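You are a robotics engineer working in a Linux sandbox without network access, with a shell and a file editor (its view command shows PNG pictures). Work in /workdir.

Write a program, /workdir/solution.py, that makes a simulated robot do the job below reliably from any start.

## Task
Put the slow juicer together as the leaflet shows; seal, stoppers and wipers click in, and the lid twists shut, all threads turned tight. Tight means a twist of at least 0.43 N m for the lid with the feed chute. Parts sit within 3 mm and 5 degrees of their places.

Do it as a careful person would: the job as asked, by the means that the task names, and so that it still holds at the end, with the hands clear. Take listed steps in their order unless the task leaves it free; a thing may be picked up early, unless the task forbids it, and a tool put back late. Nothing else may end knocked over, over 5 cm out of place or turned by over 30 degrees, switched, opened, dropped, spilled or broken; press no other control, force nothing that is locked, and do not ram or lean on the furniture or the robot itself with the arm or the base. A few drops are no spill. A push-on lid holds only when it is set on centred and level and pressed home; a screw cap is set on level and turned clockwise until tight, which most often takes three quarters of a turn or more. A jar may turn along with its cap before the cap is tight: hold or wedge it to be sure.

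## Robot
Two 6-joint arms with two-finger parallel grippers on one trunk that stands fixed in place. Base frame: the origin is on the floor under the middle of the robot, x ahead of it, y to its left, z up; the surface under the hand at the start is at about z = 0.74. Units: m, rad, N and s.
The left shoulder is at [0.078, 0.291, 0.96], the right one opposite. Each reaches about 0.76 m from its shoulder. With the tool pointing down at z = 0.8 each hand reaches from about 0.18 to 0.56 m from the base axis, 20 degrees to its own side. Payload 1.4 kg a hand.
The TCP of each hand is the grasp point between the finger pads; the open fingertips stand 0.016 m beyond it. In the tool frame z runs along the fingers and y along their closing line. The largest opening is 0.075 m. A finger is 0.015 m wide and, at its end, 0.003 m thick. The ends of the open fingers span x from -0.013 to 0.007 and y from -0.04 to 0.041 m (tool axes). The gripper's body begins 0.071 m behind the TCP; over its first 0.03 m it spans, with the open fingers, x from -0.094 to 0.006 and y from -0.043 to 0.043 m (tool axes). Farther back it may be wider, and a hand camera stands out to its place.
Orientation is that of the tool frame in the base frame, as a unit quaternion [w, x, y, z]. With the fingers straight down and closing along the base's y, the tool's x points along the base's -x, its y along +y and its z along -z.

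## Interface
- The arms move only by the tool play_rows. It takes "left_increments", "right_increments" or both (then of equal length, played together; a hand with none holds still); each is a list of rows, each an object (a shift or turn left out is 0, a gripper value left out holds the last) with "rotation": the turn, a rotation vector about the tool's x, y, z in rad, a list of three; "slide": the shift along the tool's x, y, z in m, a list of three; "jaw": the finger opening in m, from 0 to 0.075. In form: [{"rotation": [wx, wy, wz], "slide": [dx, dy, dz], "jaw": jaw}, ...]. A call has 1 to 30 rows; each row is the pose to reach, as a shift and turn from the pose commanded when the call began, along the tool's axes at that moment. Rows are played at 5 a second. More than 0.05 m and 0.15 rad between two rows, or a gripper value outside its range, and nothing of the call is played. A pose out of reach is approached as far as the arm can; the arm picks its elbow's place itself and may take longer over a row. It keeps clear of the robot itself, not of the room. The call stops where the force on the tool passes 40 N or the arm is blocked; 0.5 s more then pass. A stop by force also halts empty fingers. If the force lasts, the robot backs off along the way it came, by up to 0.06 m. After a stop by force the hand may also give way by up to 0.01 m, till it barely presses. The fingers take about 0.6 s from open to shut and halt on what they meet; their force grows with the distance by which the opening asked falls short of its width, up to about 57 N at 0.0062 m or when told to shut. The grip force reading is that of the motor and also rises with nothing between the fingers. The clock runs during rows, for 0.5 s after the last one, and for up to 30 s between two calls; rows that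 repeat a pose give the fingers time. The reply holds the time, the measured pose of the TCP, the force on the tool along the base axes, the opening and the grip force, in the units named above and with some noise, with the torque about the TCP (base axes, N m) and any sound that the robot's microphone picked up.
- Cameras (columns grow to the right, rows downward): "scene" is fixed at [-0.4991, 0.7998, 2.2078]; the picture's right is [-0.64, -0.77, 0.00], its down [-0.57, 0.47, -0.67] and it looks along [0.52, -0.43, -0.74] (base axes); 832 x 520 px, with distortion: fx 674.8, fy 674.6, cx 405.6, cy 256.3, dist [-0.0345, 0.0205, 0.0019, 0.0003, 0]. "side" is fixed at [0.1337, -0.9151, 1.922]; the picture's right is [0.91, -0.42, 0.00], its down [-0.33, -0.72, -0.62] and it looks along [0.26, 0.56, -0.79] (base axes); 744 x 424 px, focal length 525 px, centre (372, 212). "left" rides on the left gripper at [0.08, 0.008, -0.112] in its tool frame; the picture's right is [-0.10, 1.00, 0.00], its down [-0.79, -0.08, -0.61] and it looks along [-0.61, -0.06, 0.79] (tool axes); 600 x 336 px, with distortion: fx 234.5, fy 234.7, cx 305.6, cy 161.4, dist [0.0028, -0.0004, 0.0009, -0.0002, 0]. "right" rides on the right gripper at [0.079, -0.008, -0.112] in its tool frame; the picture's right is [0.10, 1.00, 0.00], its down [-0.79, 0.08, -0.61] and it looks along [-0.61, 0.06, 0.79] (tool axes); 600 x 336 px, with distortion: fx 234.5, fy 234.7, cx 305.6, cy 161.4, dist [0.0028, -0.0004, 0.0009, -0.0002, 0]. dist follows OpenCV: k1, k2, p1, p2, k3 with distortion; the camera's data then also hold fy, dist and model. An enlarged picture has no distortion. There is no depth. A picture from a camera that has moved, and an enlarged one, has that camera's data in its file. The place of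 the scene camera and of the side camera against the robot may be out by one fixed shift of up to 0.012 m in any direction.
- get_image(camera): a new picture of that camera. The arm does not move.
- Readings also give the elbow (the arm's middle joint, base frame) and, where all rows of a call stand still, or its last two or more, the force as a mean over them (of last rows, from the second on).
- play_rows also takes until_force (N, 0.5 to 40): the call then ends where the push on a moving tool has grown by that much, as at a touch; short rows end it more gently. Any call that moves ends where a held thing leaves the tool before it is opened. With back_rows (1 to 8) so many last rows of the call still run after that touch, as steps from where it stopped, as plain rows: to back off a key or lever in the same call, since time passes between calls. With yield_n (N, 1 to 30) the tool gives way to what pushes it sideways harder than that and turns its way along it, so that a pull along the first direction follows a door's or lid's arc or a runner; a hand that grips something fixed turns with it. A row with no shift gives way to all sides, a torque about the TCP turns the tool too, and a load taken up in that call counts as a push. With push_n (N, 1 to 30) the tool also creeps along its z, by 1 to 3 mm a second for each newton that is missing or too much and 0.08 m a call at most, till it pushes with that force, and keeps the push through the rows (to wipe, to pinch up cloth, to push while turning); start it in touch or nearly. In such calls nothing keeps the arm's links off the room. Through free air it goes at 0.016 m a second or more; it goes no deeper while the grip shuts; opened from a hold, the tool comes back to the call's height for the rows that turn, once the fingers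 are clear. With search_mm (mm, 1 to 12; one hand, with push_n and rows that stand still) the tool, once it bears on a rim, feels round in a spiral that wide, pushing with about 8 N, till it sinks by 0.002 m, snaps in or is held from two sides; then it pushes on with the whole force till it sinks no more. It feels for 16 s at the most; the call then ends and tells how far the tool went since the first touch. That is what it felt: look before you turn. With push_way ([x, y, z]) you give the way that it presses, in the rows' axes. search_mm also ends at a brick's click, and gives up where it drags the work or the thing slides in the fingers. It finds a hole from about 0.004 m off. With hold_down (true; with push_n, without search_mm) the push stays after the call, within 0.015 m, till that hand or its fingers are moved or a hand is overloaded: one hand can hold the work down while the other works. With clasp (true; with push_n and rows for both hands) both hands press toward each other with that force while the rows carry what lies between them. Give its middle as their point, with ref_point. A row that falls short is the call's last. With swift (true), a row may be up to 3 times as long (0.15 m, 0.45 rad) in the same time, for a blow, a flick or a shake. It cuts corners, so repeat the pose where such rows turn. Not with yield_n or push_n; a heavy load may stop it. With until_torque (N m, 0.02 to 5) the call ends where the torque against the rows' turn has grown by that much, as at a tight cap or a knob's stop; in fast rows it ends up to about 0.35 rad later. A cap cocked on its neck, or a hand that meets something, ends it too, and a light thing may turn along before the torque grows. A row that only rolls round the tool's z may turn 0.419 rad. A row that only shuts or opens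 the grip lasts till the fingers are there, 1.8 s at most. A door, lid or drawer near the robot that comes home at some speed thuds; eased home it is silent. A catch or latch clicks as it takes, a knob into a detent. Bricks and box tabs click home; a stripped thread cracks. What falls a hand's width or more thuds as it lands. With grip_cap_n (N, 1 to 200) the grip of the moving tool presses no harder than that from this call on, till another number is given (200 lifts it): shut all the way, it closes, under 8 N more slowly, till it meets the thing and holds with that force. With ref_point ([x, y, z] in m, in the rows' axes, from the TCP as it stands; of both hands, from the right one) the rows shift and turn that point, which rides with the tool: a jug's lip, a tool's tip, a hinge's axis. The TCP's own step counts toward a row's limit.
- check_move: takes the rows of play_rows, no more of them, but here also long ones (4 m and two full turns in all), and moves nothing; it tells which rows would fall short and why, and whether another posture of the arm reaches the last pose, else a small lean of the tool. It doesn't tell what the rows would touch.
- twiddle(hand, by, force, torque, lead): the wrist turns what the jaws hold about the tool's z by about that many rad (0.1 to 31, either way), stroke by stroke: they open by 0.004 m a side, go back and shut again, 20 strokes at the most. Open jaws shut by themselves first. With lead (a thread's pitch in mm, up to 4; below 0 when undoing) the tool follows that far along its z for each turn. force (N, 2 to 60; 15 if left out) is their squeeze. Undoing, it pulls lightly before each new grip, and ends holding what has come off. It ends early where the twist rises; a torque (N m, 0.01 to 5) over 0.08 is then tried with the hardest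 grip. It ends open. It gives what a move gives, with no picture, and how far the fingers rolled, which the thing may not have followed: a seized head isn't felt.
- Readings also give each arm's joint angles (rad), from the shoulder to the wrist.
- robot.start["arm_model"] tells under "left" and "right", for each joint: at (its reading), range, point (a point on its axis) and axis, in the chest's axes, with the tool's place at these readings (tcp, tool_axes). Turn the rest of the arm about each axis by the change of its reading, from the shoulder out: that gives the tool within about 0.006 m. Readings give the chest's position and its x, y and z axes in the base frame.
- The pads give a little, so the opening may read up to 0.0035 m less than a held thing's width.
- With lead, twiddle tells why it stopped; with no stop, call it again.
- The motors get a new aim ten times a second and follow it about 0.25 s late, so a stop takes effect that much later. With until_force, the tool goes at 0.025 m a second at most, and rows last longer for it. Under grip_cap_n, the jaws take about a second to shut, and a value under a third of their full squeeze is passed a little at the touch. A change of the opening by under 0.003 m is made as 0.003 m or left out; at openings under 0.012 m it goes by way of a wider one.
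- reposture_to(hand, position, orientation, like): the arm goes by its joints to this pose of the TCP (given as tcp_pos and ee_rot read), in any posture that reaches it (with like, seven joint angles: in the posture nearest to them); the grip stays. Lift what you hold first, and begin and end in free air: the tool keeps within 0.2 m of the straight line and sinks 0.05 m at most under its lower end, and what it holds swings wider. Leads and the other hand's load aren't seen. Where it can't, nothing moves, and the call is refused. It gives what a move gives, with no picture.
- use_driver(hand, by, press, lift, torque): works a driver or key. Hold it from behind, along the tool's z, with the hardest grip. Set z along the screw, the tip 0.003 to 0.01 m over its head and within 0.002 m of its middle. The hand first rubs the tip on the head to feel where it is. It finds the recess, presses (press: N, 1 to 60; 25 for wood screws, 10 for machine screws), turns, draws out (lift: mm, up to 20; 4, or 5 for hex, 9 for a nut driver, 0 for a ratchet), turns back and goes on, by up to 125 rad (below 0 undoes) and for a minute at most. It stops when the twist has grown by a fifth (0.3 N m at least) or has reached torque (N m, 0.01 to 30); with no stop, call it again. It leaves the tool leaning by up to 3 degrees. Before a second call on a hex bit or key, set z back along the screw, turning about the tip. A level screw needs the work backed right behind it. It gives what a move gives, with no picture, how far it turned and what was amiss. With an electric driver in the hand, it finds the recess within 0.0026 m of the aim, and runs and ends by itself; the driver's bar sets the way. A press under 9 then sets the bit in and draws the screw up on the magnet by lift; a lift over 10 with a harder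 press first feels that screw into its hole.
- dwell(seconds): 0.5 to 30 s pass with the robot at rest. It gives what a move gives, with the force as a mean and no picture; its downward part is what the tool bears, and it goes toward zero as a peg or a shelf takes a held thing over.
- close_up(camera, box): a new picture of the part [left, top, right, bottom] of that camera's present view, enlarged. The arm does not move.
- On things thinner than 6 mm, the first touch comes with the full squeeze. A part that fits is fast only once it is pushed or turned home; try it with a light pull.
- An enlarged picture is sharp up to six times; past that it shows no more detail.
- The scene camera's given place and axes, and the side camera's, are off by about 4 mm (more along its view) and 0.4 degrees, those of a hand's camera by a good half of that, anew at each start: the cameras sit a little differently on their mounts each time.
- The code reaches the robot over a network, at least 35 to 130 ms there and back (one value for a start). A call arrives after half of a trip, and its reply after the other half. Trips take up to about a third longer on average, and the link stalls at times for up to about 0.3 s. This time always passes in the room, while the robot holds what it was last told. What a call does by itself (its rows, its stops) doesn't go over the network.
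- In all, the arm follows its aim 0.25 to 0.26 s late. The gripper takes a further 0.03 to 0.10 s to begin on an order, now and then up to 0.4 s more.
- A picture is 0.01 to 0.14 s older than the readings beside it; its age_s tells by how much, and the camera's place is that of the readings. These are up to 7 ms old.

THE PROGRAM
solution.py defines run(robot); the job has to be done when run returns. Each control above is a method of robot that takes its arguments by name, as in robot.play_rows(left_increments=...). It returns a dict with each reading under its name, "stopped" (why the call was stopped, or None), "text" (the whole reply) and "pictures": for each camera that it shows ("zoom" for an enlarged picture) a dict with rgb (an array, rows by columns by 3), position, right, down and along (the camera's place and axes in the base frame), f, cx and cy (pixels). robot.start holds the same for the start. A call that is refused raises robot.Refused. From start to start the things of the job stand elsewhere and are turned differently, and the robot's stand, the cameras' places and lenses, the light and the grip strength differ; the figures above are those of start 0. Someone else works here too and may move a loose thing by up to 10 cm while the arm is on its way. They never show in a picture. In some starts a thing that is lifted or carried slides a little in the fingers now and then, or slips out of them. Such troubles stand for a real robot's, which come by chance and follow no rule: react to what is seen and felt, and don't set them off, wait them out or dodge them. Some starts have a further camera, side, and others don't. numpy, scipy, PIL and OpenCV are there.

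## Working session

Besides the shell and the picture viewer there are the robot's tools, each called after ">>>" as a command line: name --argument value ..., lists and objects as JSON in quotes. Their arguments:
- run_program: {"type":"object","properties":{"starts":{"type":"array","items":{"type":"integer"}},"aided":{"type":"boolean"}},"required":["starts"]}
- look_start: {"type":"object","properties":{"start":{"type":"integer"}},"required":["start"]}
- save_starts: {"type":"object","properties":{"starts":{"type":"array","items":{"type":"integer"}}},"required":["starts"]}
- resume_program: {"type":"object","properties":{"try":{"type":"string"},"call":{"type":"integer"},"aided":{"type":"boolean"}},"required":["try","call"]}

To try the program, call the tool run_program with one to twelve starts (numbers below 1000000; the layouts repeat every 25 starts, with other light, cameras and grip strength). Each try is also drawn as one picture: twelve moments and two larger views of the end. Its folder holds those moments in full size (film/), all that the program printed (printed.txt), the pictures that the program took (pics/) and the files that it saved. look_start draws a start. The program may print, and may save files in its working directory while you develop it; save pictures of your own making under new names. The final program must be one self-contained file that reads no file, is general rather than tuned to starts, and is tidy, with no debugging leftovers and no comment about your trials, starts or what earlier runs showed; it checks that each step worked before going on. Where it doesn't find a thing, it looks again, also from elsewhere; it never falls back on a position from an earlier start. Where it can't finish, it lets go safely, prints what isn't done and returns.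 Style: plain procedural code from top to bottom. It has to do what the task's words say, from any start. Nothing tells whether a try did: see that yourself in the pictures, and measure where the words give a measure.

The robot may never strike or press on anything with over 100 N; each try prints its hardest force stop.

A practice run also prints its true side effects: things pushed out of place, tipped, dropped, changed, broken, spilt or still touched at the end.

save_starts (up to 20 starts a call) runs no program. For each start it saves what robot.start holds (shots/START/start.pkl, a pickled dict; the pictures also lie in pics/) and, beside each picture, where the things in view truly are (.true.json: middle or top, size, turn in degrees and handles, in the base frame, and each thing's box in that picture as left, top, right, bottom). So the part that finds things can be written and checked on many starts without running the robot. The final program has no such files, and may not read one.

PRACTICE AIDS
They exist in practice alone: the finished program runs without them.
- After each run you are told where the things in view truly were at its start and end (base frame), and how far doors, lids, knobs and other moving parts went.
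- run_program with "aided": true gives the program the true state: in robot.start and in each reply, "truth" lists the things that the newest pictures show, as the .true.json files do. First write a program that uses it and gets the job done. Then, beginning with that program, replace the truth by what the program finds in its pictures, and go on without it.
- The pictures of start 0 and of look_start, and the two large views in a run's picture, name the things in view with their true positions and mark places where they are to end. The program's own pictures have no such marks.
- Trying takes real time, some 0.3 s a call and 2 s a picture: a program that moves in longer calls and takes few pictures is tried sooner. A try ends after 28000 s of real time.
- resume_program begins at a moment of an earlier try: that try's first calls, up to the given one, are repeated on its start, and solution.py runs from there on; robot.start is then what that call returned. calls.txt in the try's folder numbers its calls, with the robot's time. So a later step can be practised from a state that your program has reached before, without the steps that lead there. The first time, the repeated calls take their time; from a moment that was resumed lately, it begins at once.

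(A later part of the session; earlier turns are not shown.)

```bash
cd /workdir && wc -l src/* && cat build.sh && cat mk.sh && cat src/00_head* src/25_robot* src/30_state*
```

```text
    94 src/00_head.py
   163 src/10_solids.py
    82 src/20_parts.py
    96 src/25_robot.py
   175 src/30_state.py
   225 src/35_fit.py
   343 src/40_plan.py
   202 src/45_move.py
   172 src/50_look.py
   308 src/55_find.py
   148 src/60_hold.py
   149 src/65_base.py
   167 src/70_seat.py
    80 src/75_press.py
    66 src/80_twist.py
    80 src/90_run.py
  2550 total
#!/bin/sh
cd /workdir
if [ -n "$1" ]; then cat src/*.py dev/harness.py dev/$1.py > solution.py; else cat src/*.py > solution.py; fi
python3 -m py_compile solution.py
#!/bin/sh
# mk.sh starts... : mock in two processes
cd /workdir; a=""; b=""; i=0; for s in "$@"; do if [ $((i%2)) = 0 ]; then a="$a $s"; else b="$b $s"; fi; i=$((i+1)); done
python3 dev/mock.py $a > /tmp/m1.txt 2>&1 & python3 dev/mock.py $b > /tmp/m2.txt 2>&1; wait; cat /tmp/m1.txt /tmp/m2.txt | tr '\n' '|' | sed 's/FAILED Setback://g; s/limit 0|/\n/g'
"""Put the slow juicer together as its leaflet shows.

Every part has a small solid model. Its pose is found by fitting the model's edges to enlarged
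pictures, and is measured again before each grip, in the grip, and after each step.
"""
import itertools
from operator import itemgetter

import cv2
import numpy as np
from scipy.spatial import ConvexHull
from scipy.spatial.transform import Rotation

MM = 1e-3
DEG = np.pi / 180
X, Y, Z = np.eye(3)
TABLE = 0.74
MAT = 0.7477
first = itemgetter(0)


# ---------------------------------------------------------------- poses

def turn(vector):
    return cv2.Rodrigues(np.asarray(vector, float))[0]


def turn_of(matrix):
    return Rotation.from_matrix(matrix[:3, :3]).as_rotvec()


def pose(rotation=None, position=None):
    m = np.eye(4)
    if rotation is not None:
        m[:3, :3] = rotation
    if position is not None:
        m[:3, 3] = position
    return m


def inverse(m):
    return pose(m[:3, :3].T, -m[:3, :3].T @ m[:3, 3])


def apply(m, points):
    return np.asarray(points) @ m[:3, :3].T + m[:3, 3]


def shifted(m, shift):
    return pose(m[:3, :3], m[:3, 3] + shift)


def turned(m, vector, pivot):
    r = turn(vector)
    return pose(r @ m[:3, :3], pivot + r @ (m[:3, 3] - pivot))


def norm(v):
    return np.linalg.norm(v, axis=-1)


def unit(v):
    return v / (norm(v)[..., None] + 1e-12)


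def wrap(angle, period=2 * np.pi):
    return (angle + period / 2) % period - period / 2


def heading(v):
    return np.arctan2(v[1], v[0])


def flat(angle):
    return np.array([np.cos(angle), np.sin(angle), 0.0])


def angle_between(a, b):
    return np.arctan2(norm(np.cross(a, b)), a @ b)


def swing(a, b):
    """The shortest turn, as a vector, that brings direction a to direction b."""
    return unit(np.cross(a, b)) * angle_between(a, b)


def between(a, b, share):
    return pose(turn(share * turn_of(b[:3, :3] @ a[:3, :3].T)) @ a[:3, :3],
                a[:3, 3] + share * (b[:3, 3] - a[:3, 3]))


def standing(position, yaw=0.0):
    return pose(turn(yaw * Z), position)

# ---------------------------------------------------------------- the robot's arms and hands

HANDS = ('left', 'right')
SIDE = {'left': 1, 'right': -1}
UPPER_ARM = np.array([0, 0, 0.264])
FOREARM = np.array([-0.06, 0, 0.245])
WRIST = np.array([0, 0, 0.0739])
GRIPPER = np.array([0.044, 0, 0.1664])
LOWEST = np.array([-2.5, -1.536, 0.55, -1.536, -1.536, -2.06])
HIGHEST = np.array([2.5, 2.06, 3.054, 1.536, 1.536, 2.06])
AXES = (Z, Y, Y, Y, X, Z)
WIDEST = 0.075


def finger(side):
    cuts = [(13.8, -5.8, -0.3, 2.7), (-12.9, -30.6, 0.8, 7.3), (-34, -46.4, 1.7, 15.9),
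            (-53, -92, 2.5, 23.6), (-68, -92, 2.5, 23.6)]
    part = model([convex((x, side * y, z) for z, back, *faces in pair for x in (back, 6.3) for y in faces)
                  for pair in zip(cuts, cuts[1:])], 2)
    c = part['creases']
    part['creases'] = c[((abs(c[:, 5]) > 0.5) | (c[:, 2] > 0.005)) & (c[:, 2] > -0.052) & (c[:, 0] > -0.04)]
    return part


FINGERS = {1: finger(1), -1: finger(-1)}
PALM = model([block((-94, 6), (-43, 43), (-90, -66)), block((-92, -14), (-30, 30), (-200, -90))], 4)
LENS = model([convex([(x, y, z) for y in (-22, 22) for x, z in ((70, -119), (89, -104), (104, -124), (85, -139))]),
              block((-14, 85), (-12, 12), (-138, -124))], 4)
LINK = model([block((-40, 40), (-42, 42), (-35, 290))], 15)
KNUCKLE = model([block((-40, 40), (-42, 42), (-15, 87)), block((-95, -40), (-30, 30), (45, 105))], 15)
TRUNK = model([block((-80, 155), (-425, 425), (700, 865))]
              + [lathe((0, 860, 0), (radius, 860, 0), (radius, top, 0), (0, top, 0), at=at)
                 for radius, top, at in ((45, 2200, (-40, 0)), (52, 1000, (60, 300)), (52, 1000, (60, -300)))], 50)


def shoulder(hand):
    return np.array([0.06, 0.3 * SIDE[hand], 0.96])


def links(hand, q):
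    """The frames of the arm's six joints, each after its own turn, and of the tool."""
    frames = [pose(None, shoulder(hand))]
    for offset, axis, angle in zip((0 * X, 0.02 * X, UPPER_ARM, FOREARM, WRIST, 0 * X, GRIPPER), (*AXES, Z), (*q, 0)):
        frames.append(frames[-1] @ pose(turn(axis * angle), offset))
    return frames[1:]


def jacobian(hand, q):
    *frames, tool = links(hand, q)
    axes = np.array([f[:3, :3] @ axis for f, axis in zip(frames, AXES)])
    return np.c_[np.cross(axes, tool[:3, 3] - np.array(frames)[:, :3, 3]), axes].T


def joints(hand, tools):
    """The joint angles for a tool pose, or for a stack of them."""
    r = tools[..., :3, :3]
    centre = tools[..., :3, 3] - r @ GRIPPER - shoulder(hand)
    q1 = np.arctan2(centre[..., 1], centre[..., 0])
    c, s = np.cos(q1)[..., None], np.sin(q1)[..., None]
    out, across = c * r[..., 0, :] + s * r[..., 1, :], c * r[..., 1, :] - s * r[..., 0, :]
    pitch = np.arctan2(out[..., 2], r[..., 2, 2]) % (2 * np.pi)
    u = norm(centre[..., :2]) - 0.02 - WRIST[2] * np.sin(pitch)
    v = centre[..., 2] - WRIST[2] * np.cos(pitch)
    a, b = norm(UPPER_ARM), norm(FOREARM)
    cosine = (u * u + v * v - a * a - b * b) / (2 * a * b)
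    bend = np.arccos(np.clip(cosine, -1, 1))
    q2 = np.arctan2(u, v) - np.arctan2(b * np.sin(bend), a + b * np.cos(bend))
    q3 = bend + np.arctan2(-FOREARM[0], FOREARM[2])
    return np.stack([q1, q2, q3, pitch - q2 - q3, -np.arcsin(np.clip(across[..., 2], -1, 1)),
                     np.arctan2(across[..., 0], across[..., 1])], -1)


def slack(q):
    """How far joint angles stay within their limits, and the wrist in front of the shoulder."""
    pitches = np.cumsum(q[..., 1:4], -1)
    ahead = np.sin(pitches) @ [UPPER_ARM[2], FOREARM[2], WRIST[2]] + np.cos(pitches[..., 1]) * FOREARM[0]
    return np.minimum(np.minimum(q - LOWEST, HIGHEST - q).min(-1), 3 * (ahead - 0.03))


def read_pose(reply, hand):
    w, *xyz = reply[hand + '_ee_rot']
    return pose(Rotation.from_quat([*xyz, w]).as_matrix(), reply[hand + '_tcp_pos'])


def camera_pose(picture):
    axes = np.array([picture['right'], picture['down'], picture['along']]).T
    return pose(Rotation.from_matrix(axes).as_matrix(), picture['position'])


def hand_solids(tool, opening):
    return [(PALM, tool)] + [(FINGERS[side], tool @ pose(None, side * opening / 2 * Y)) for side in (1, -1)]


def arm_solids(hand, q):
    frames = links(hand, q)
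    return [(LINK, frames[1]), (LINK, frames[2] @ pose(turn(-0.08 * Y), -0.035 * X)), (KNUCKLE, frames[3])]

# ---------------------------------------------------------------- where things are, and how sure that is

PLACE = {}    # name -> pose, in the frame of its parent
PARENT = {}   # name -> what it rides on; absent for what stands in the room
ARMS = {hand + ' arm': hand for hand in HANDS}
VIEWS = {hand: [f'{hand} view {k}' for k in range(8)] for hand in HANDS}   # where a hand's camera has been
SIZES = dict.fromkeys([*PARTS, 'scene', 'side', *HANDS, 'left camera', 'right camera', *VIEWS['left'], *VIEWS['right']], 6)
SIZES |= dict.fromkeys(ARMS, 11)
SLOT = {name: np.arange(end - size, end) for (name, size), end in zip(SIZES.items(), np.cumsum(list(SIZES.values())))}
DOUBT = np.zeros((sum(SIZES.values()),) * 2)   # the joint covariance of all poses, each along its own axes
OFFSETS = {hand: np.zeros(11) for hand in HANDS}   # errors of the six joints, and of the arm's place and lean
ANGLES = {}


def chain(name):
    return [name] + (chain(PARENT[name]) if name in PARENT else [])


def where(name):
    return where(PARENT[name]) @ PLACE[name] if name in PARENT else PLACE[name]


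def put(name, m):
    PLACE[name] = inverse(where(PARENT[name])) @ m if name in PARENT else m


def pivot(name):
    return PARTS[name]['middle'] if name in PARTS else np.zeros(3)


def middle(name):
    return apply(where(name), pivot(name))


def sag(q):
    """How far the arm's weight bends each joint beyond its reading."""
    pitch, none = q[..., 1:4].sum(-1), 0 * q[..., 0]
    return DEG * np.stack([none, 0.2 * np.sin(q[..., 1]), none, 0.55 * np.sin(pitch),
                           0.47 * np.cos(pitch) * np.sin(q[..., 4]), none], -1)


def footing(hand, offsets):
    return shifted(turned(np.eye(4), [*offsets[9:], 0], shoulder(hand)), offsets[6:9])


def arm_pose(hand, q, error=0.0):
    offsets = OFFSETS[hand] + error
    return footing(hand, offsets) @ links(hand, q + offsets[:6] + sag(q))[-1]


def tool_at(hand, q):
    """Where the hand truly is at these readings."""
    return arm_pose(hand, q) @ PLACE[hand]


def angles_for(hand, tools):
    """The readings at which the hand truly has a pose, or each of a stack of them."""
    q = joints(hand, inverse(footing(hand, OFFSETS[hand])) @ tools @ inverse(PLACE[hand])) - OFFSETS[hand][:6]
    return q - sag(q)


def freedoms(name):
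    """How a thing's errors shift and turn it along its own axes."""
    if name not in ARMS:
        return np.eye(6)
    hand = ARMS[name]
    both = np.kron(np.eye(2), PLACE[name][:3, :3].T)
    leans = np.c_[np.cross([X, Y], PLACE[name][:3, 3] - shoulder(hand)), [X, Y]].T
    return both @ np.c_[jacobian(hand, ANGLES[hand] + OFFSETS[hand][:6]), np.eye(6, 3), leans]


def nudged(name, m, error):
    if name in ARMS:
        return arm_pose(ARMS[name], ANGLES[ARMS[name]], error)
    r = turn(error[3:])
    return m @ pose(r, error[:3] + pivot(name) - r @ pivot(name))


def spread(shift, angle, axes=np.eye(3)):
    """A covariance from a shift in mm and an angle in degrees (one or three each, along the given axes)."""
    both = np.kron(np.eye(2), axes)
    return both @ np.diag(np.r_[np.ones(3) * shift * MM, np.ones(3) * angle * DEG] ** 2) @ both.T


def loosen(name, shift, angle, frame=None):
    """Grow a thing's uncertainty, along the axes of the room or of a frame."""
    axes = where(name)[:3, :3].T @ (np.eye(3) if frame is None else frame[:3, :3])
    DOUBT[np.ix_(SLOT[name], SLOT[name])] += spread(shift, angle, axes)


def forget(name, keep=0.0):
    DOUBT[SLOT[name]] *= keep
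    DOUBT[:, SLOT[name]] *= keep


def assume(name, m, shift, angle, frame=None):
    """Take a thing to be at pose m, whatever was known of it."""
    put(name, m)
    forget(name)
    loosen(name, shift, angle, frame)


def lose(name):
    """Give up what is known of a part's place."""
    PARENT.pop(name, None)
    PLACE.pop(name, None)


def slopes_of(nodes, name, base, points, pulls):
    """How far the errors of the nodes move points of one thing along pulls, as seen from another."""
    columns = []
    for node in nodes:
        axes = where(node)[:3, :3]
        sign = (node in chain(name)) - (base is not None and node in chain(base))
        columns.append(sign * np.c_[pulls @ axes, np.cross(points - middle(node), pulls) @ axes] @ freedoms(node))
    return np.hstack(columns)


def slots(nodes):
    return np.concatenate([SLOT[node] for node in nodes])


def nodes_of(*names):
    return list(dict.fromkeys(node for name in names if name for node in chain(name)))


def attach(name, parent):
    """Let a thing ride on another, or on none, from where it is now."""
    nodes = nodes_of(name, parent)
    m, centre = where(name), middle(name)
    axes = m[:3, :3].T
    moves = slopes_of(nodes, name, parent, np.tile(centre, (3, 1)), axes)
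    turns = slopes_of(nodes, name, parent, centre + axes[[1, 2, 0]], axes[[2, 0, 1]]) - moves[[2, 0, 1]]
    change = np.eye(len(DOUBT))
    change[np.ix_(SLOT[name], slots(nodes))] = np.vstack([moves, turns])
    DOUBT[:] = change @ DOUBT @ change.T
    PARENT.pop(name, None)
    if parent:
        PARENT[name] = parent
    put(name, m)


def doubt_of(name, base, directions, point=None):
    """The covariance of a thing's place along some directions, as seen from another thing."""
    nodes = nodes_of(name, base)
    at = middle(name) if point is None else point
    slopes = slopes_of(nodes, name, base, np.tile(at, (len(directions), 1)), np.array(directions))
    return slopes @ DOUBT[np.ix_(slots(nodes), slots(nodes))] @ slopes.T


def track(hand, q):
    """Follow an arm's reading. What its model leaves unexplained fades as it moves."""
    arm = hand + ' arm'
    old, new = PLACE.get(arm, np.eye(4)), arm_pose(hand, q)
    way = norm(new[:3, 3] - old[:3, 3]) + 0.15 * norm(turn_of(new @ inverse(old)))
    ANGLES[hand], PLACE[arm] = q, new
    keep = np.exp(-way / 0.25)
    PLACE[hand] = between(np.eye(4), PLACE[hand], keep)
    forget(hand, keep)
    fresh = np.sqrt(1 - keep ** 2)
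    loosen(hand, 1.0 * fresh, 0.35 * fresh)


def accept(nodes, normal, right):
    """Take over a measurement, given as normal equations: it also corrects all that is tied to the nodes."""
    chosen = slots(nodes)
    gain = DOUBT[:, chosen] @ np.linalg.inv(np.eye(len(chosen)) + normal @ DOUBT[np.ix_(chosen, chosen)])
    errors = gain @ right
    DOUBT[:] -= gain @ normal @ DOUBT[chosen]
    DOUBT[:] = (DOUBT + DOUBT.T) / 2
    for name in PLACE:
        PLACE[name] = nudged(name, PLACE[name], errors[SLOT[name]])
    for arm, hand in ARMS.items():
        OFFSETS[hand] += errors[SLOT[arm]]
```

```bash
cd /workdir && cat src/40_plan* src/45_move*
```

```text
# ---------------------------------------------------------------- room to move, and ways to hold a part

# name -> what it goes on, its place there, and at what heights above that (mm) its way in begins,
# becomes narrow, and the part can be let go
SEATS = {
    'brush': ('base', (76, -52, 10), 30, 30, 0),
    'cup': ('base', (128, 0, 10), 4, 3.5, 0.5),
    'beaker': ('base', (-128, 0, 10), 4, 3.5, 0.5),
    'sieve': ('beaker', (0, 0, 75), 20, 6, 4),
    'drum': ('base', (0, 0, 140), 34, 13.7, 0),
    'seal': ('drum', (0, 0, 0.2), 76, 15, 4),
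    'juice stopper': ('drum', (-96, 0, 34), 36, 12, 4),
    'pulp stopper': ('drum', (96, 0, 34), 36, 12, 4),
    'frame': ('drum', (0, 0, 15), 61, 61, 14),
    'wiper 1': ('frame', (53.2, 0, 5), 56, 37.4, 16),
    'wiper 2': ('frame', (-53.2, 0, 5), 56, 37.4, 16),
    'strainer': ('drum', (0, 0, 15), 61, 8, 3),
    'auger': ('drum', (0, 0, 25), 51, 9, 0),
    'lid': ('drum', (0, 0, 64), 12, 12, 6),
    'funnel': ('lid', (0, 0, 63), 12, 12, 0),
    'pusher': ('funnel', (0, 0, -46.8), 83, 61.8, 0),
}
HEADINGS = np.arange(0, 360, 10)
ACROSS = [angle for angle in HEADINGS if abs(wrap(angle, 180)) <= 30]
# name -> faces to pinch: radius and height of their top edge, thickness, slope, depth of the grip, headings
PINCHES = {
    'brush': [(0, top, 11.8, 0, 16, np.roll(HEADINGS, -9)) for top in (60, 106)],
    'cup': [(36.6, 105, 2.5, 0, 20, HEADINGS)],
    'beaker': [(36.6, 95, 2.5, 0, 20, HEADINGS)],
    'sieve': [(36, 28.8, 10, 0, 10, HEADINGS)],
    'drum': [(62, 76, 4, 0, 22, HEADINGS)],
    'seal': [(0, 25, 42, 0, 8.5, HEADINGS)],
    'juice stopper': [(0, 25.7, 25, 0, 12, HEADINGS)],
    'pulp stopper': [(0, 25.7, 29.6, 0, 12, HEADINGS)],
    'frame': [(49.4, 45, 2.5, 0, 9, [a for a in HEADINGS if 40 <= a % 180 <= 140])],
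    'wiper 1': [(0, 54, 4.4, 0, 14, (0, 180)), (0, 54, 11.6, 0, 14, (90, 270))],
    'strainer': [(45.4, 58, 4, 0, 9, HEADINGS)],
    'auger': [(0, 50, 15.6, 0, 14, HEADINGS)],
    'lid': [(0, 75, 44.8, 0, 35, HEADINGS)],
    'funnel': [(44.7, 36, 2.7, 41, 17, HEADINGS)],
    'pusher': [(0, 98, 27.8, 0, 14, HEADINGS)],
    'base': [(59.8, 150, 4.4, 3, 8.5, HEADINGS)],
}
PINCHES['wiper 2'] = PINCHES['wiper 1']
# after how many degrees a part looks as in the leaflet again (all others are round), and after how many it fits again
LOOKS = {'brush': 360, 'drum': 360, 'frame': 180, 'wiper 1': 180, 'wiper 2': 180}
FITS = LOOKS | {'brush': 10}
LIE_DOWN = ('seal', 'juice stopper', 'pulp stopper', 'pusher')
FAR = 0.02
SPARE = 5 * MM
TRIED = []   # the grips of the present step: part, hand and tool pose
HAND_BALLS = np.array([(-44, 0, -170, 50), (-44, 0, -125, 50), (-44, 0, -85, 50), (40, 0, -125, 25), (85, 0, -120, 32)]) * MM


def thin_out(points, spacing):
    return points[np.unique((points / spacing).round(), axis=0, return_index=True)[1]]


def hand_cloud():
    """Points on the hand: place, the share of the opening that moves them, and the room that they want."""
    rows = []
    for side, part in FINGERS.items():
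        points = np.vstack([skin(s, 2.5 * MM) for s in part['solids']])
        for chosen, spacing, room in ((points[:, 2] > -0.015, 4, 0), (points[:, 2] <= -0.015, 10, 2)):
            rows += [(*p, side / 2, room * MM) for p in thin_out(points[chosen], spacing * MM)]
    rows += [(*p, 0, 7 * MM) for part in (PALM, LENS) for p in thin_out(part['skin'], 0.022)]
    return np.array(rows)


CLOUD = hand_cloud()


def hand_points(opening):
    return CLOUD[:, :3] + np.outer(CLOUD[:, 3] * opening, Y)


def make_grips(name, pinches):
    """The ways to hold a part, by kind and heading: tool poses in its frame, and each kind's thickness and tilt."""
    around = np.array([standing(None, angle * DEG) for angle in HEADINGS])
    found = []
    for radius, top, width, slope, depth, headings in pinches:
        pad = np.array([(x, 0, z) for z in np.arange(13.8, -40 if radius else 1, -1.5)
                        for x in np.arange(6.2, -18.7 + 0.93 * z if radius else -6, -1.5)]) * MM
        for tilt, flip in itertools.product(np.arange(-80, 81, 5) * DEG, (0, np.pi) if radius else (0,)):
            leaning = turn(-tilt * Y) @ np.diag([-1.0, 1, -1])
            face = pad @ leaning.T
            low = face[:, 2].min() + depth * MM
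            tools = (around @ pose(turn(slope * DEG * Y), [radius * MM, 0, top * MM]) @ standing(None, np.pi / 2 + flip)
                     @ pose(leaning, [-face[face[:, 2] < low, 0].mean(), 0, -low]))
            points = apply(tools[HEADINGS == headings[0]][0], hand_points((width + 5) * MM))
            if (distance(PARTS[name], points) > CLOUD[:, 4] - 0.5 * MM).all():
                found.append((tools, np.isin(HEADINGS, headings), width * MM, tilt))
    return dict(zip(('tool', 'valid', 'width', 'tilt'), map(np.array, zip(*found))))


GRIPS = {name: make_grips(name, pinches) for name, pinches in PINCHES.items()}
TOUCHES = {name: make_grips(name, [(0, top, opening, 0, 0.1, headings)]) for name, top, opening, headings in (
    ('seal', 25, 24, HEADINGS), ('juice stopper', 25.7, 0, HEADINGS), ('pulp stopper', 25.7, 0, HEADINGS),
    ('wiper 1', 54, 0, ACROSS), ('wiper 2', 54, 0, ACROSS))}


def gaps_to(part, m, points, room):
    """The gaps between points that want some room and a part at pose m, up to FAR."""
    p = apply(inverse(m), points)
    near = np.flatnonzero((np.abs(p - part['box'][0]) < part['box'][1] + FAR).all(1))
    gaps = np.full(len(points), FAR)
    gaps[near] = np.minimum(FAR, distance(part, p[near]) - room[near])
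    return gaps


def held_by(hand):
    return next((name for name in PARTS if PARENT.get(name) == hand), None)


def other(hand):
    return HANDS[hand == 'left']


def obstacles(skip=()):
    """The parts that no hand holds, each with its pose; those to skip are left out with all that sits on them."""
    return [(PARTS[name], where(name)) for name in PLACE if name in PARTS and {*skip, *ARMS}.isdisjoint(chain(name))]


def whole_arm(hand, q):
    tool = tool_at(hand, q)
    return hand_solids(tool, OPENING[hand]) + [(LENS, tool)] + arm_solids(hand, q)


def balls(hand, q):
    """Balls that wrap an arm from its elbow on, and its load: their middles and radii."""
    frames, load = links(hand, q), held_by(hand)
    on_tool = list(HAND_BALLS) + [(x, side * OPENING[hand] / 2, z, r) for side in (1, -1) for x, z, r in ((0, 0, 0.018), (-0.02, -0.04, 0.035))]
    on_tool += [(*apply(PLACE[load], pivot(load)), PARTS[load]['radius'])] if load else []
    centres = np.vstack([apply(frames[-1], np.array(on_tool)[:, :3]), apply(frames[3], [-0.06, 0, 0.07]),
                         np.linspace(frames[2][:3, 3], frames[3][:3, 3], 5)])
    return centres, np.r_[np.array(on_tool)[:, 3], 0.05, [0.058] * 5]


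def apart(hand, way, others):
    """The gap between the two arms at each of one arm's readings, with the other at any of its own."""
    centres, radii = map(np.concatenate, zip(*(balls(other(hand), q) for q in others)))
    own = [balls(hand, q) for q in way]
    return np.array([(norm(c[:, None] - centres) - r[:, None] - radii).min() for c, r in own])


def gaps_of(poses, points, room, things):
    """The least gap, at each of the poses, between points that ride on it and the things."""
    points = (points @ poses[:, :3, :3].transpose(0, 2, 1) + poses[:, None, :3, 3]).reshape(-1, 3)
    room = np.tile(room, len(poses))
    centre, half = (points.max(0) + points.min(0)) / 2, np.ptp(points, axis=0) / 2
    gaps = np.minimum(FAR, points[:, 2] - room - TABLE)
    for part, m in things:
        if (np.abs(apply(m, part['middle']) - centre) < half + part['radius'] + FAR).all():
            gaps = np.minimum(gaps, gaps_to(part, m, points, room + 5 * MM * (part is TRUNK)))
    return gaps.reshape(len(poses), -1).min(1)


def clearance(tools, opening, things, load=None):
    """The least gap, at each pose, between the hand with its load and the things, the mats and the trunk."""
    points, room = hand_points(opening), CLOUD[:, 4]
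    if load:
        carried = apply(PLACE[load], thin_out(PARTS[load]['skin'], 0.01))
        points, room = np.vstack([points, carried]), np.r_[room, np.zeros(len(carried))]
    return gaps_of(np.array(tools), points, room, things + [(TRUNK, np.eye(4))])


def arm_room(hand, way, things):
    """The least gap, at each reading, between the things and the arm from its elbow to the hand."""
    joints_at = np.array([[frame[:3, 3] for frame in links(hand, q)[2:5]] for q in way])
    points = np.concatenate([np.linspace(joints_at[:, 0], joints_at[:, 1], 7), joints_at[None, :, 2]])
    gaps = [distance(part, apply(inverse(m), points.reshape(-1, 3))).reshape(8, -1).min(0) for part, m in things
            if apply(m, part['middle'])[2] + part['radius'] > points[..., 2].min() - 0.07]
    return np.min(gaps + [np.ones(len(way))], 0) - 0.05


def way_out(tools):
    """The direction in which open fingers leave a part: as nearly upward as their faces allow."""
    across = tools[..., :3, 1]
    return unit(Z - across * across[..., 2:])


def along(tools, direction, lengths):
    out = np.repeat(tools[..., None, :, :], len(lengths), -3)
    out[..., :3, 3] += np.asarray(direction)[..., None, :] * np.array(lengths)[:, None]
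    return out


def effort(hand, ways, least=0.09):
    """How awkward each row of tool poses is for the arm; infinite where one is out of reach."""
    q = angles_for(hand, ways)
    margin = slack(q).min(-1)
    return np.where(margin > least, 0.06 / np.maximum(margin, least) + 0.25 * (q[..., 4] ** 2).max(-1), np.inf)


def grip_costs(name, m, rise):
    """The cost, for each hand, of each grip on a part at pose m that is to be lifted by rise."""
    grips = GRIPS[name]
    tools = m @ grips['tool']
    usable = grips['valid'] & (np.abs(tools[..., 2, 1]) < (0.75 if name == 'funnel' else 0.45))
    tools = tools[usable]
    ways = np.concatenate([along(tools, way_out(tools), [0, 0.05]), along(tools, Z, [rise])], -3)
    costs = np.full((2, *usable.shape), np.inf)
    costs[:, usable] = [effort(hand, ways) + 0.3 * np.arccos(-tools[:, 2, 2].clip(-1, 1)) ** 2
                        + 3 * max(-SIDE[hand] * m[1, 3] - 0.1, 0) for hand in HANDS]
    return costs


def tried_before(name, hand, tools):
    """How much each tool pose resembles the grips on a part that the present step has tried already."""
    likenesses = [1 - norm(norm((tools - tool)[..., :3, :] * [1, 1, 1, 30])) for *who, tool in TRIED if who == [name, hand]]
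    return np.clip(likenesses + [0 * tools[..., 0, 0]], 0, 1).sum(0)


def crowding(hand, tool, opening, things, least=0.7 * MM):
    """What the lack of room for the open hand costs."""
    gap = min(clearance(along(tool, way_out(tool), [0, 0.012, 0.03, 0.05]), opening, things).min(),
              arm_room(hand, [angles_for(hand, tool)], things)[0] - 0.01)
    return 2 * MM / max(gap, 0.5 * MM) - 2 * MM / FAR if gap > least else np.inf


def seat_of(name):
    parent, at, *_ = SEATS[name]
    return where(parent) @ pose(None, np.array(at) * MM)


def way_in(name):
    return np.array(SEATS[name][2:]) * MM


def rest_tilts(name):
    """The tilts at which a part can rest on a level top."""
    points = PARTS[name]['skin']
    side = np.c_[norm(points[:, :2]), points[:, 2] - points[:, 2].mean()]
    profile = np.vstack([side, side * [-1, 1]])
    hull = ConvexHull(profile)
    tilts = [np.arctan2(nr, -nz) for (nr, nz, _), ends in zip(hull.equations, hull.simplices)
             if nr > -1e-6 and np.prod(profile[ends] @ [nz, -nr]) < -MM ** 2]
    return sorted(np.abs(tilts))


def rests(name):
    """The ways in which a part can rest on the table, the usual one first: for each, its turns about the upright."""
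    if name in MATS:
        return [[turn(angle * DEG * Z) for angle in range(-16, 17, 4)]]
    if name == 'base':
        return [[turn(angle * DEG * Z) for angle in range(0, 360, 6)]]
    if name == 'brush':
        tilts = [turn(90 * DEG * Y) @ turn(roll * DEG * Z) for roll in (180, 90, -90, 0)]
    else:
        tilts = [turn(tilt * Y) for tilt in ((0, np.pi / 2) if 'wiper' in name else rest_tilts(name))]
    period = 360 if name == 'auger' else LOOKS.get(name, 1)
    return [[turn(angle * DEG * Z) @ tilt for angle in range(0, period if abs(tilt[2, 2]) > 0.99 else 360, 15)]
            for tilt in tilts]


def floor_under(points, margin=0.0):
    """The height of the table or mat under each point, with the mats made wider by a margin."""
    on_mat = [(np.abs(apply(inverse(where(name)), points)[..., :2]) < PARTS[name]['box'][1][:2] + margin).all(-1)
              for name in MATS if name in PLACE]
    return np.where(np.any([points[..., 0] < -np.inf] + on_mat, 0), MAT, TABLE)


def resting(name, rotation, point):
    """The pose in which a part, so turned, rests with its middle over a point; the brush may lie on its rests."""
    m = pose(rotation, point - rotation @ pivot(name))
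    points = apply(m, PARTS[name]['skin'])
    floor = floor_under(points) if name in SEATS else TABLE
    if name == 'brush' and 'right mat' in PLACE:
        stands = apply(where('right mat'), np.c_[STANDS['right mat'], [0, 0]] * MM)
        floor += 7 * MM * (norm((points[:, None] - stands)[..., :2]).min(0) < 0.01).all()
    return shifted(m, (floor - points[:, 2]).max() * Z)


def free_places(name, count):
    """Poses in which a part can be put down on or between the mats, clear of their edges and of all else."""
    points, things = thin_out(PARTS[name]['skin'], 0.012), obstacles([name, *MATS])
    tilts = [turns[0] for turns in rests(name)[:None if name in LIE_DOWN else 1] if turns[0][2, 2] > -0.2]
    found = []
    for _ in range(20 * count):
        spot = [apply(where(mat), DICE.uniform(-1, 1, 3) * [0.17, 0.14, 0]) for mat in MATS]
        rotation = turn(DICE.uniform(0, 2 * np.pi) * Z) @ DICE.choice(tilts)
        m = resting(name, rotation, spot[0] + (spot[1] - spot[0]) * DICE.choice([0, 1, DICE.random()]))
        foot = apply(m, points[(points @ rotation[2]) < (points @ rotation[2]).min() + 0.009])
        if np.ptp([floor_under(foot, margin) for margin in (-0.015, 0.015)]) == 0 and all(
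                gaps_to(part, at, apply(m, points), 0 * points[:, 0]).min() >= FAR for part, at in things):
            found.append(m)
        if len(found) == count:
            break
    return found


def cheapest_move(name, symmetry, places=()):
    """The first move of the cheapest chain that brings a part to its seat, by way of any of the places.

    Gives the chain's cost, the hand, the kind and heading of its grip, the part's next pose, and
    whether that is its seat.
    """
    grips, things = GRIPS[name], obstacles([name])
    top, _, low = way_in(name)
    poses = [where(name), shifted(seat_of(name), low * Z), *places]
    costs = np.array([grip_costs(name, m, top + 0.012 - low if k == 1 else 0.045) for k, m in enumerate(poses)])
    costs[0] += [tried_before(name, hand, poses[0] @ grips['tool']) for hand in HANDS]
    costs = costs.reshape(*costs.shape[:3], -1, symmetry.get(name, 10) // 10)
    alike, checked = costs.min(3), set()
    while True:
        to_go, levels = np.where(np.arange(len(poses)) == 1, 0, np.inf), []
        for _ in range(3 if places else 1):
            setting = alike + to_go[:, None, None, None]
            moves = alike + setting.min(0) + 0.15 * grips['tilt'][:, None] ** 2 + 1
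            levels.append((setting, moves))
            to_go = np.where(np.arange(len(poses)) == 1, 0, moves.min((1, 2, 3)))
        if np.isinf(to_go[0]):
            return np.inf, None
        at, holds = 0, []
        for setting, moves in levels[::-1]:
            if at != 1:
                hand, kind, k = np.unravel_index(np.argmin(moves[at]), moves.shape[1:])
                at, here = np.argmin(setting[:, hand, kind, k]), at
                holds += [(place, hand, kind, np.argmin(costs[place, hand, kind, :, k]), k) for place in (here, at)]
        tools = [grips['tool'][kind].reshape(*costs.shape[3:], 4, 4)[j, k] for _, _, kind, j, k in holds]
        if checked.issuperset(holds):
            (_, hand, kind, _, _), place = holds[0], holds[1][0]
            return to_go[0], dict(hand=HANDS[hand], grip=tools[0], width=grips['width'][kind], seat=place == 1,
                                  goal=poses[place] @ tools[1] @ inverse(tools[0]))
        for hold, tool in zip(holds, tools):
            place, hand, kind, *_ = hold
            if hold not in checked:
                opening = grips['width'][kind] + 2 * (2 * MM if place == 1 else SPARE)
                costs[hold] += crowding(HANDS[hand], poses[place] @ tool, opening, things)
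                alike[place] = costs[place].min(2)
                checked.add(hold)


def next_move(name):
    cost, move = cheapest_move(name, LOOKS)
    print('direct', name, cost)
    if cost > 3.5:
        cost, move = cheapest_move(name, FITS, free_places(name, 200) if name != 'brush' else ())
        print('via', name, cost, move and move['seat'])
    if not move:
        raise Setback(f'no grip brings the {name} to its place')
    return move

# ---------------------------------------------------------------- moving the arms

LINE = {}      # the robot, and its last reply
HEARD = []     # the sounds of each call
AIM = {}       # hand -> the joint angles last commanded
WANT = {}      # hand -> the readings that this aim is meant to bring about
TRIM = {}      # hand -> what the joints have been found to need beyond that
LOAD = {}      # hand -> the weight that it bears
ADRIFT = set()  # hands whose aim the robot has changed by itself
STIFFNESS = np.array([80, 80, 80, 10, 10, 10])
SHAKE = np.array([0.5, 0.7, -0.7, 0.7, 0.7, 0.7]) * DEG
CALMING = [(-1) ** k * size for k, size in enumerate(np.linspace(1.5, 0.5, 8))] + [0]


class Setback(Exception):
    """A step did not go as planned."""


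def call(control, **arguments):
    try:
        reply = LINE['reply'] = getattr(LINE['robot'], control)(**arguments)
    except LINE['robot'].Refused as refusal:
        raise Setback(f'the robot refused a move: {refusal}') from refusal
    HEARD.append(reply.get('heard') or '')
    for hand in HANDS:
        track(hand, joints(hand, read_pose(reply, hand)))
        OPENING[hand] = reply[hand + '_opening']
    return reply


def aim_for(hand, q, down=0.0, twist=0.0):
    """The command under which the soft joints stand at q, bear the hand's load, press down and twist clockwise."""
    return q + TRIM[hand] + np.array([0, 0, LOAD[hand] - down, 0, 0, -twist]) @ jacobian(hand, q) / STIFFNESS


def rows_for(hand, aims, **more):
    back = inverse(links(hand, AIM[hand])[-1])
    rows, last = [], np.zeros(3)
    for step in (back @ links(hand, q)[-1] for q in aims):
        short = turn_of(step)
        last = min(short, short - 2 * np.pi * unit(short), key=lambda vector: norm(vector - last))
        rows.append({'slide': step[:3, 3].tolist(), 'rotation': last.tolist(), **more})
    return rows


def allowed(ways):
    """Whether the robot would take its hands along these readings without meeting itself."""
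    rows = {hand + '_increments': rows_for(hand, way) for hand, way in ways.items()}
    return 'would meet' not in LINE['robot'].check_move(**rows)['text']


def play(aims, jaws=None, **options):
    """Send joint aims, a list for each hand. Tells whether they were played to their end."""
    count = max(map(len, aims.values()))
    for done in range(0, count, 24):
        rows = {}
        for hand, way in aims.items():
            way = [way[min(k, len(way) - 1)] for k in range(done, min(done + 24, count))]
            jaw = {'jaw': float(np.clip(jaws[hand], 0, WIDEST))} if jaws else {}
            rows[hand + '_increments'] = rows_for(hand, way, **jaw)
            AIM[hand] = way[-1]
            loosen(hand, 0.3, 0.08)
        reply = call('play_rows', **rows, **options)
        if reply['stopped'] or any('out of reach' in key for key in reply):
            for hand in aims:
                AIM[hand] = WANT[hand] = ANGLES[hand]
                TRIM[hand] = np.zeros(6)
                ADRIFT.add(hand)
            return False
    return True


def renew_aim(hand):
    """Give the arm a known aim where it stands; for free air only."""
    m = links(hand, ANGLES[hand])[-1]
    q = joints(hand, m)
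    call('reposture_to', hand=hand, position=m[:3, 3].tolist(),
         orientation=np.roll(Rotation.from_matrix(m[:3, :3]).as_quat(), 1).tolist(),
         like=LINE['reply'][hand + '_joint angles'])
    AIM[hand] = WANT[hand] = q
    ADRIFT.discard(hand)


def in_steps(hand, corners, stride=0.03):
    """Joint angles from the first corner through the others, so close that the tool's steps stay within stride."""
    way = []
    for a, b in zip(corners, corners[1:]):
        rates = [jacobian(hand, q) @ (b - a) for q in (a, (a + b) / 2, b)]
        count = int(max(max(norm(rate[:3]), 0.3 * norm(rate[3:])) for rate in rates) / stride) + 1
        way += list(np.linspace(a, b, count + 1)[1:])
    return way


def follow(ways, calm=False, tremble=0.0, down=(0,), twist=0.0, jaws=None, **options):
    """Lead the hands along lists of readings, pressing down with a force for each; the last force stays.

    Shaking frees the joints from their friction.
    """
    aims = {}
    for hand, way in ways.items():
        rows = [aim_for(hand, q, down[min(k, len(down) - 1)], twist) for k, q in enumerate(way)]
        shaken = [row + tremble * (-1) ** (len(way) - k) * SHAKE for k, row in enumerate(rows)]
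        aims[hand] = in_steps(hand, [AIM[hand], shaken[0]], 0.04) + shaken[1:]
        aims[hand] += [rows[-1] + size * SHAKE for size in (CALMING if calm else [0])]
        WANT[hand] = way[-1]
    return play(aims, jaws, **options)


def straight(hand, goal, stride=0.02):
    """Readings along a straight line to a pose."""
    start = tool_at(hand, WANT[hand])
    count = int(max(norm(goal[:3, 3] - start[:3, 3]), 0.25 * norm(turn_of(goal @ inverse(start)))) / stride) + 1
    way = angles_for(hand, np.array([between(start, goal, (k + 1) / count) for k in range(count)]))
    if slack(way).min() < 0.02:
        raise Setback(f'the {hand} hand cannot reach that far')
    return list(way)


def glide(goals, stride=0.02, **options):
    if not follow({hand: straight(hand, goal, stride) for hand, goal in goals.items()}, **options):
        raise Setback('a hand was stopped')


def settle(goals, stride=0.012):
    """Glide through free air, come to rest, and learn from what the joints still miss."""
    glide(goals, stride, tremble=0.7, calm=True)
    for hand in goals:
        miss = WANT[hand] - ANGLES[hand]
        print('    settle',hand,miss/DEG,(jacobian(hand,ANGLES[hand])[:3]@miss/MM).round(1))
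        TRIM[hand] = np.clip(TRIM[hand] + miss - np.clip(0.7 * miss, -0.3 * DEG, 0.3 * DEG), -3 * DEG, 3 * DEG)


def set_jaws(jaws, **options):
    return play({hand: [AIM[hand]] for hand in jaws}, jaws, **options)


def raised(hand, q, height):
    """Readings that hold the hand higher up: straight above if the arm can do that, else by a swing."""
    above = angles_for(hand, shifted(tool_at(hand, q), height * Z))
    return above if slack(above) > 0.06 else q + np.array([0, -2, 0, 1, 0, 0]) * height


def route(hand, end):
    """Readings from the present ones to end that keep the arm and its load clear of everything."""
    start, load, things = WANT[hand], held_by(hand), obstacles()
    detours = [[]] + [[raised(hand, start, a), raised(hand, end, b)]
                      for a, b in sorted(itertools.product((0, 0.06, 0.12, 0.2, 0.3), repeat=2), key=sum)[1:]]
    for size in np.linspace(0.1, 0.5, 60):
        a, b = (raised(hand, q, 0.2 * DICE.random()) for q in (start, end))
        detours.append([a, (a + b) / 2 + [0, -0.3, 0, 0.15, 0, 0] + size * DICE.normal(size=6), b])
    best = -np.inf, None
    for corners in detours:
        if corners and slack(np.array(corners)).min() < min(0.06, slack(start), slack(end)):
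            continue
        way = np.array([start] + in_steps(hand, [start, *corners, end]))
        tools = np.array([tool_at(hand, q) for q in way])
        length = np.r_[0, np.cumsum(norm(np.diff(tools[:, :3, 3], axis=0)))]
        gaps = np.array([clearance(tools, OPENING[hand], things, load), arm_room(hand, way, things),
                         apart(hand, way, [WANT[other(hand)]]) - 0.03])
        ends = np.minimum(gaps[:, :1] + 0.1 * length, gaps[:, -1:] + 0.1 * (length[-1] - length))
        spare = min((gaps - np.minimum(ends - MM, 0.9 * FAR)).min(), 0)
        if (spare > best[0] and (gaps > np.minimum(ends - 4 * MM, 6 * MM)).all()
                and allowed({hand: way[::-1][::len(way) // 25 + 1][::-1]})):
            narrow = np.minimum(gaps[0, 1:], gaps[0, :-1]) < 0.015
            best = spare, [q for a, b, slow in zip(way, way[1:], narrow) for q in np.linspace(a, b, 2 + 2 * slow)[1:]]
        if best[0] == 0:
            break
    return best[1]


def travel(hand, goal, needed=True):
    """Take a hand to a pose round all that is in the way. Tells whether there was a way."""
    if hand in ADRIFT:
        renew_aim(hand)
    way = route(hand, angles_for(hand, goal))
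    if needed and not way and travel(other(hand), resting_pose(other(hand), 0.3), False):
        way = route(hand, angles_for(hand, goal))
    if way:
        TRIM[hand] = np.zeros(6)
        if not follow({hand: way}):
            raise Setback(f'the {hand} hand was stopped on its way')
    elif needed:
        raise Setback(f'there is no free way for the {hand} hand')
    return bool(way)


def hovering(hand, x, y, z, outward, tilt):
    """A pose with the fingers down and tilted ahead; y and the turn outward count toward the hand's own side."""
    rotation = turn(SIDE[hand] * outward * DEG * Z) @ turn(-tilt * DEG * Y) @ np.diag([-1.0, 1, -1])
    return pose(rotation, [x, SIDE[hand] * y, z])


def resting_pose(hand, aside=0.0):
    """A pose over the hand's own mat, or swung aside from there by some length."""
    return turned(hovering(hand, 0.34, 0.33, 1.0, 0, 15), aside / 0.28 * SIDE[hand] * Z, shoulder(hand))


def go_home(*hands):
    for hand in hands:
        if norm(where(hand)[:3, 3] - resting_pose(hand)[:3, 3]) > 0.03:
            travel(hand, resting_pose(hand))
```

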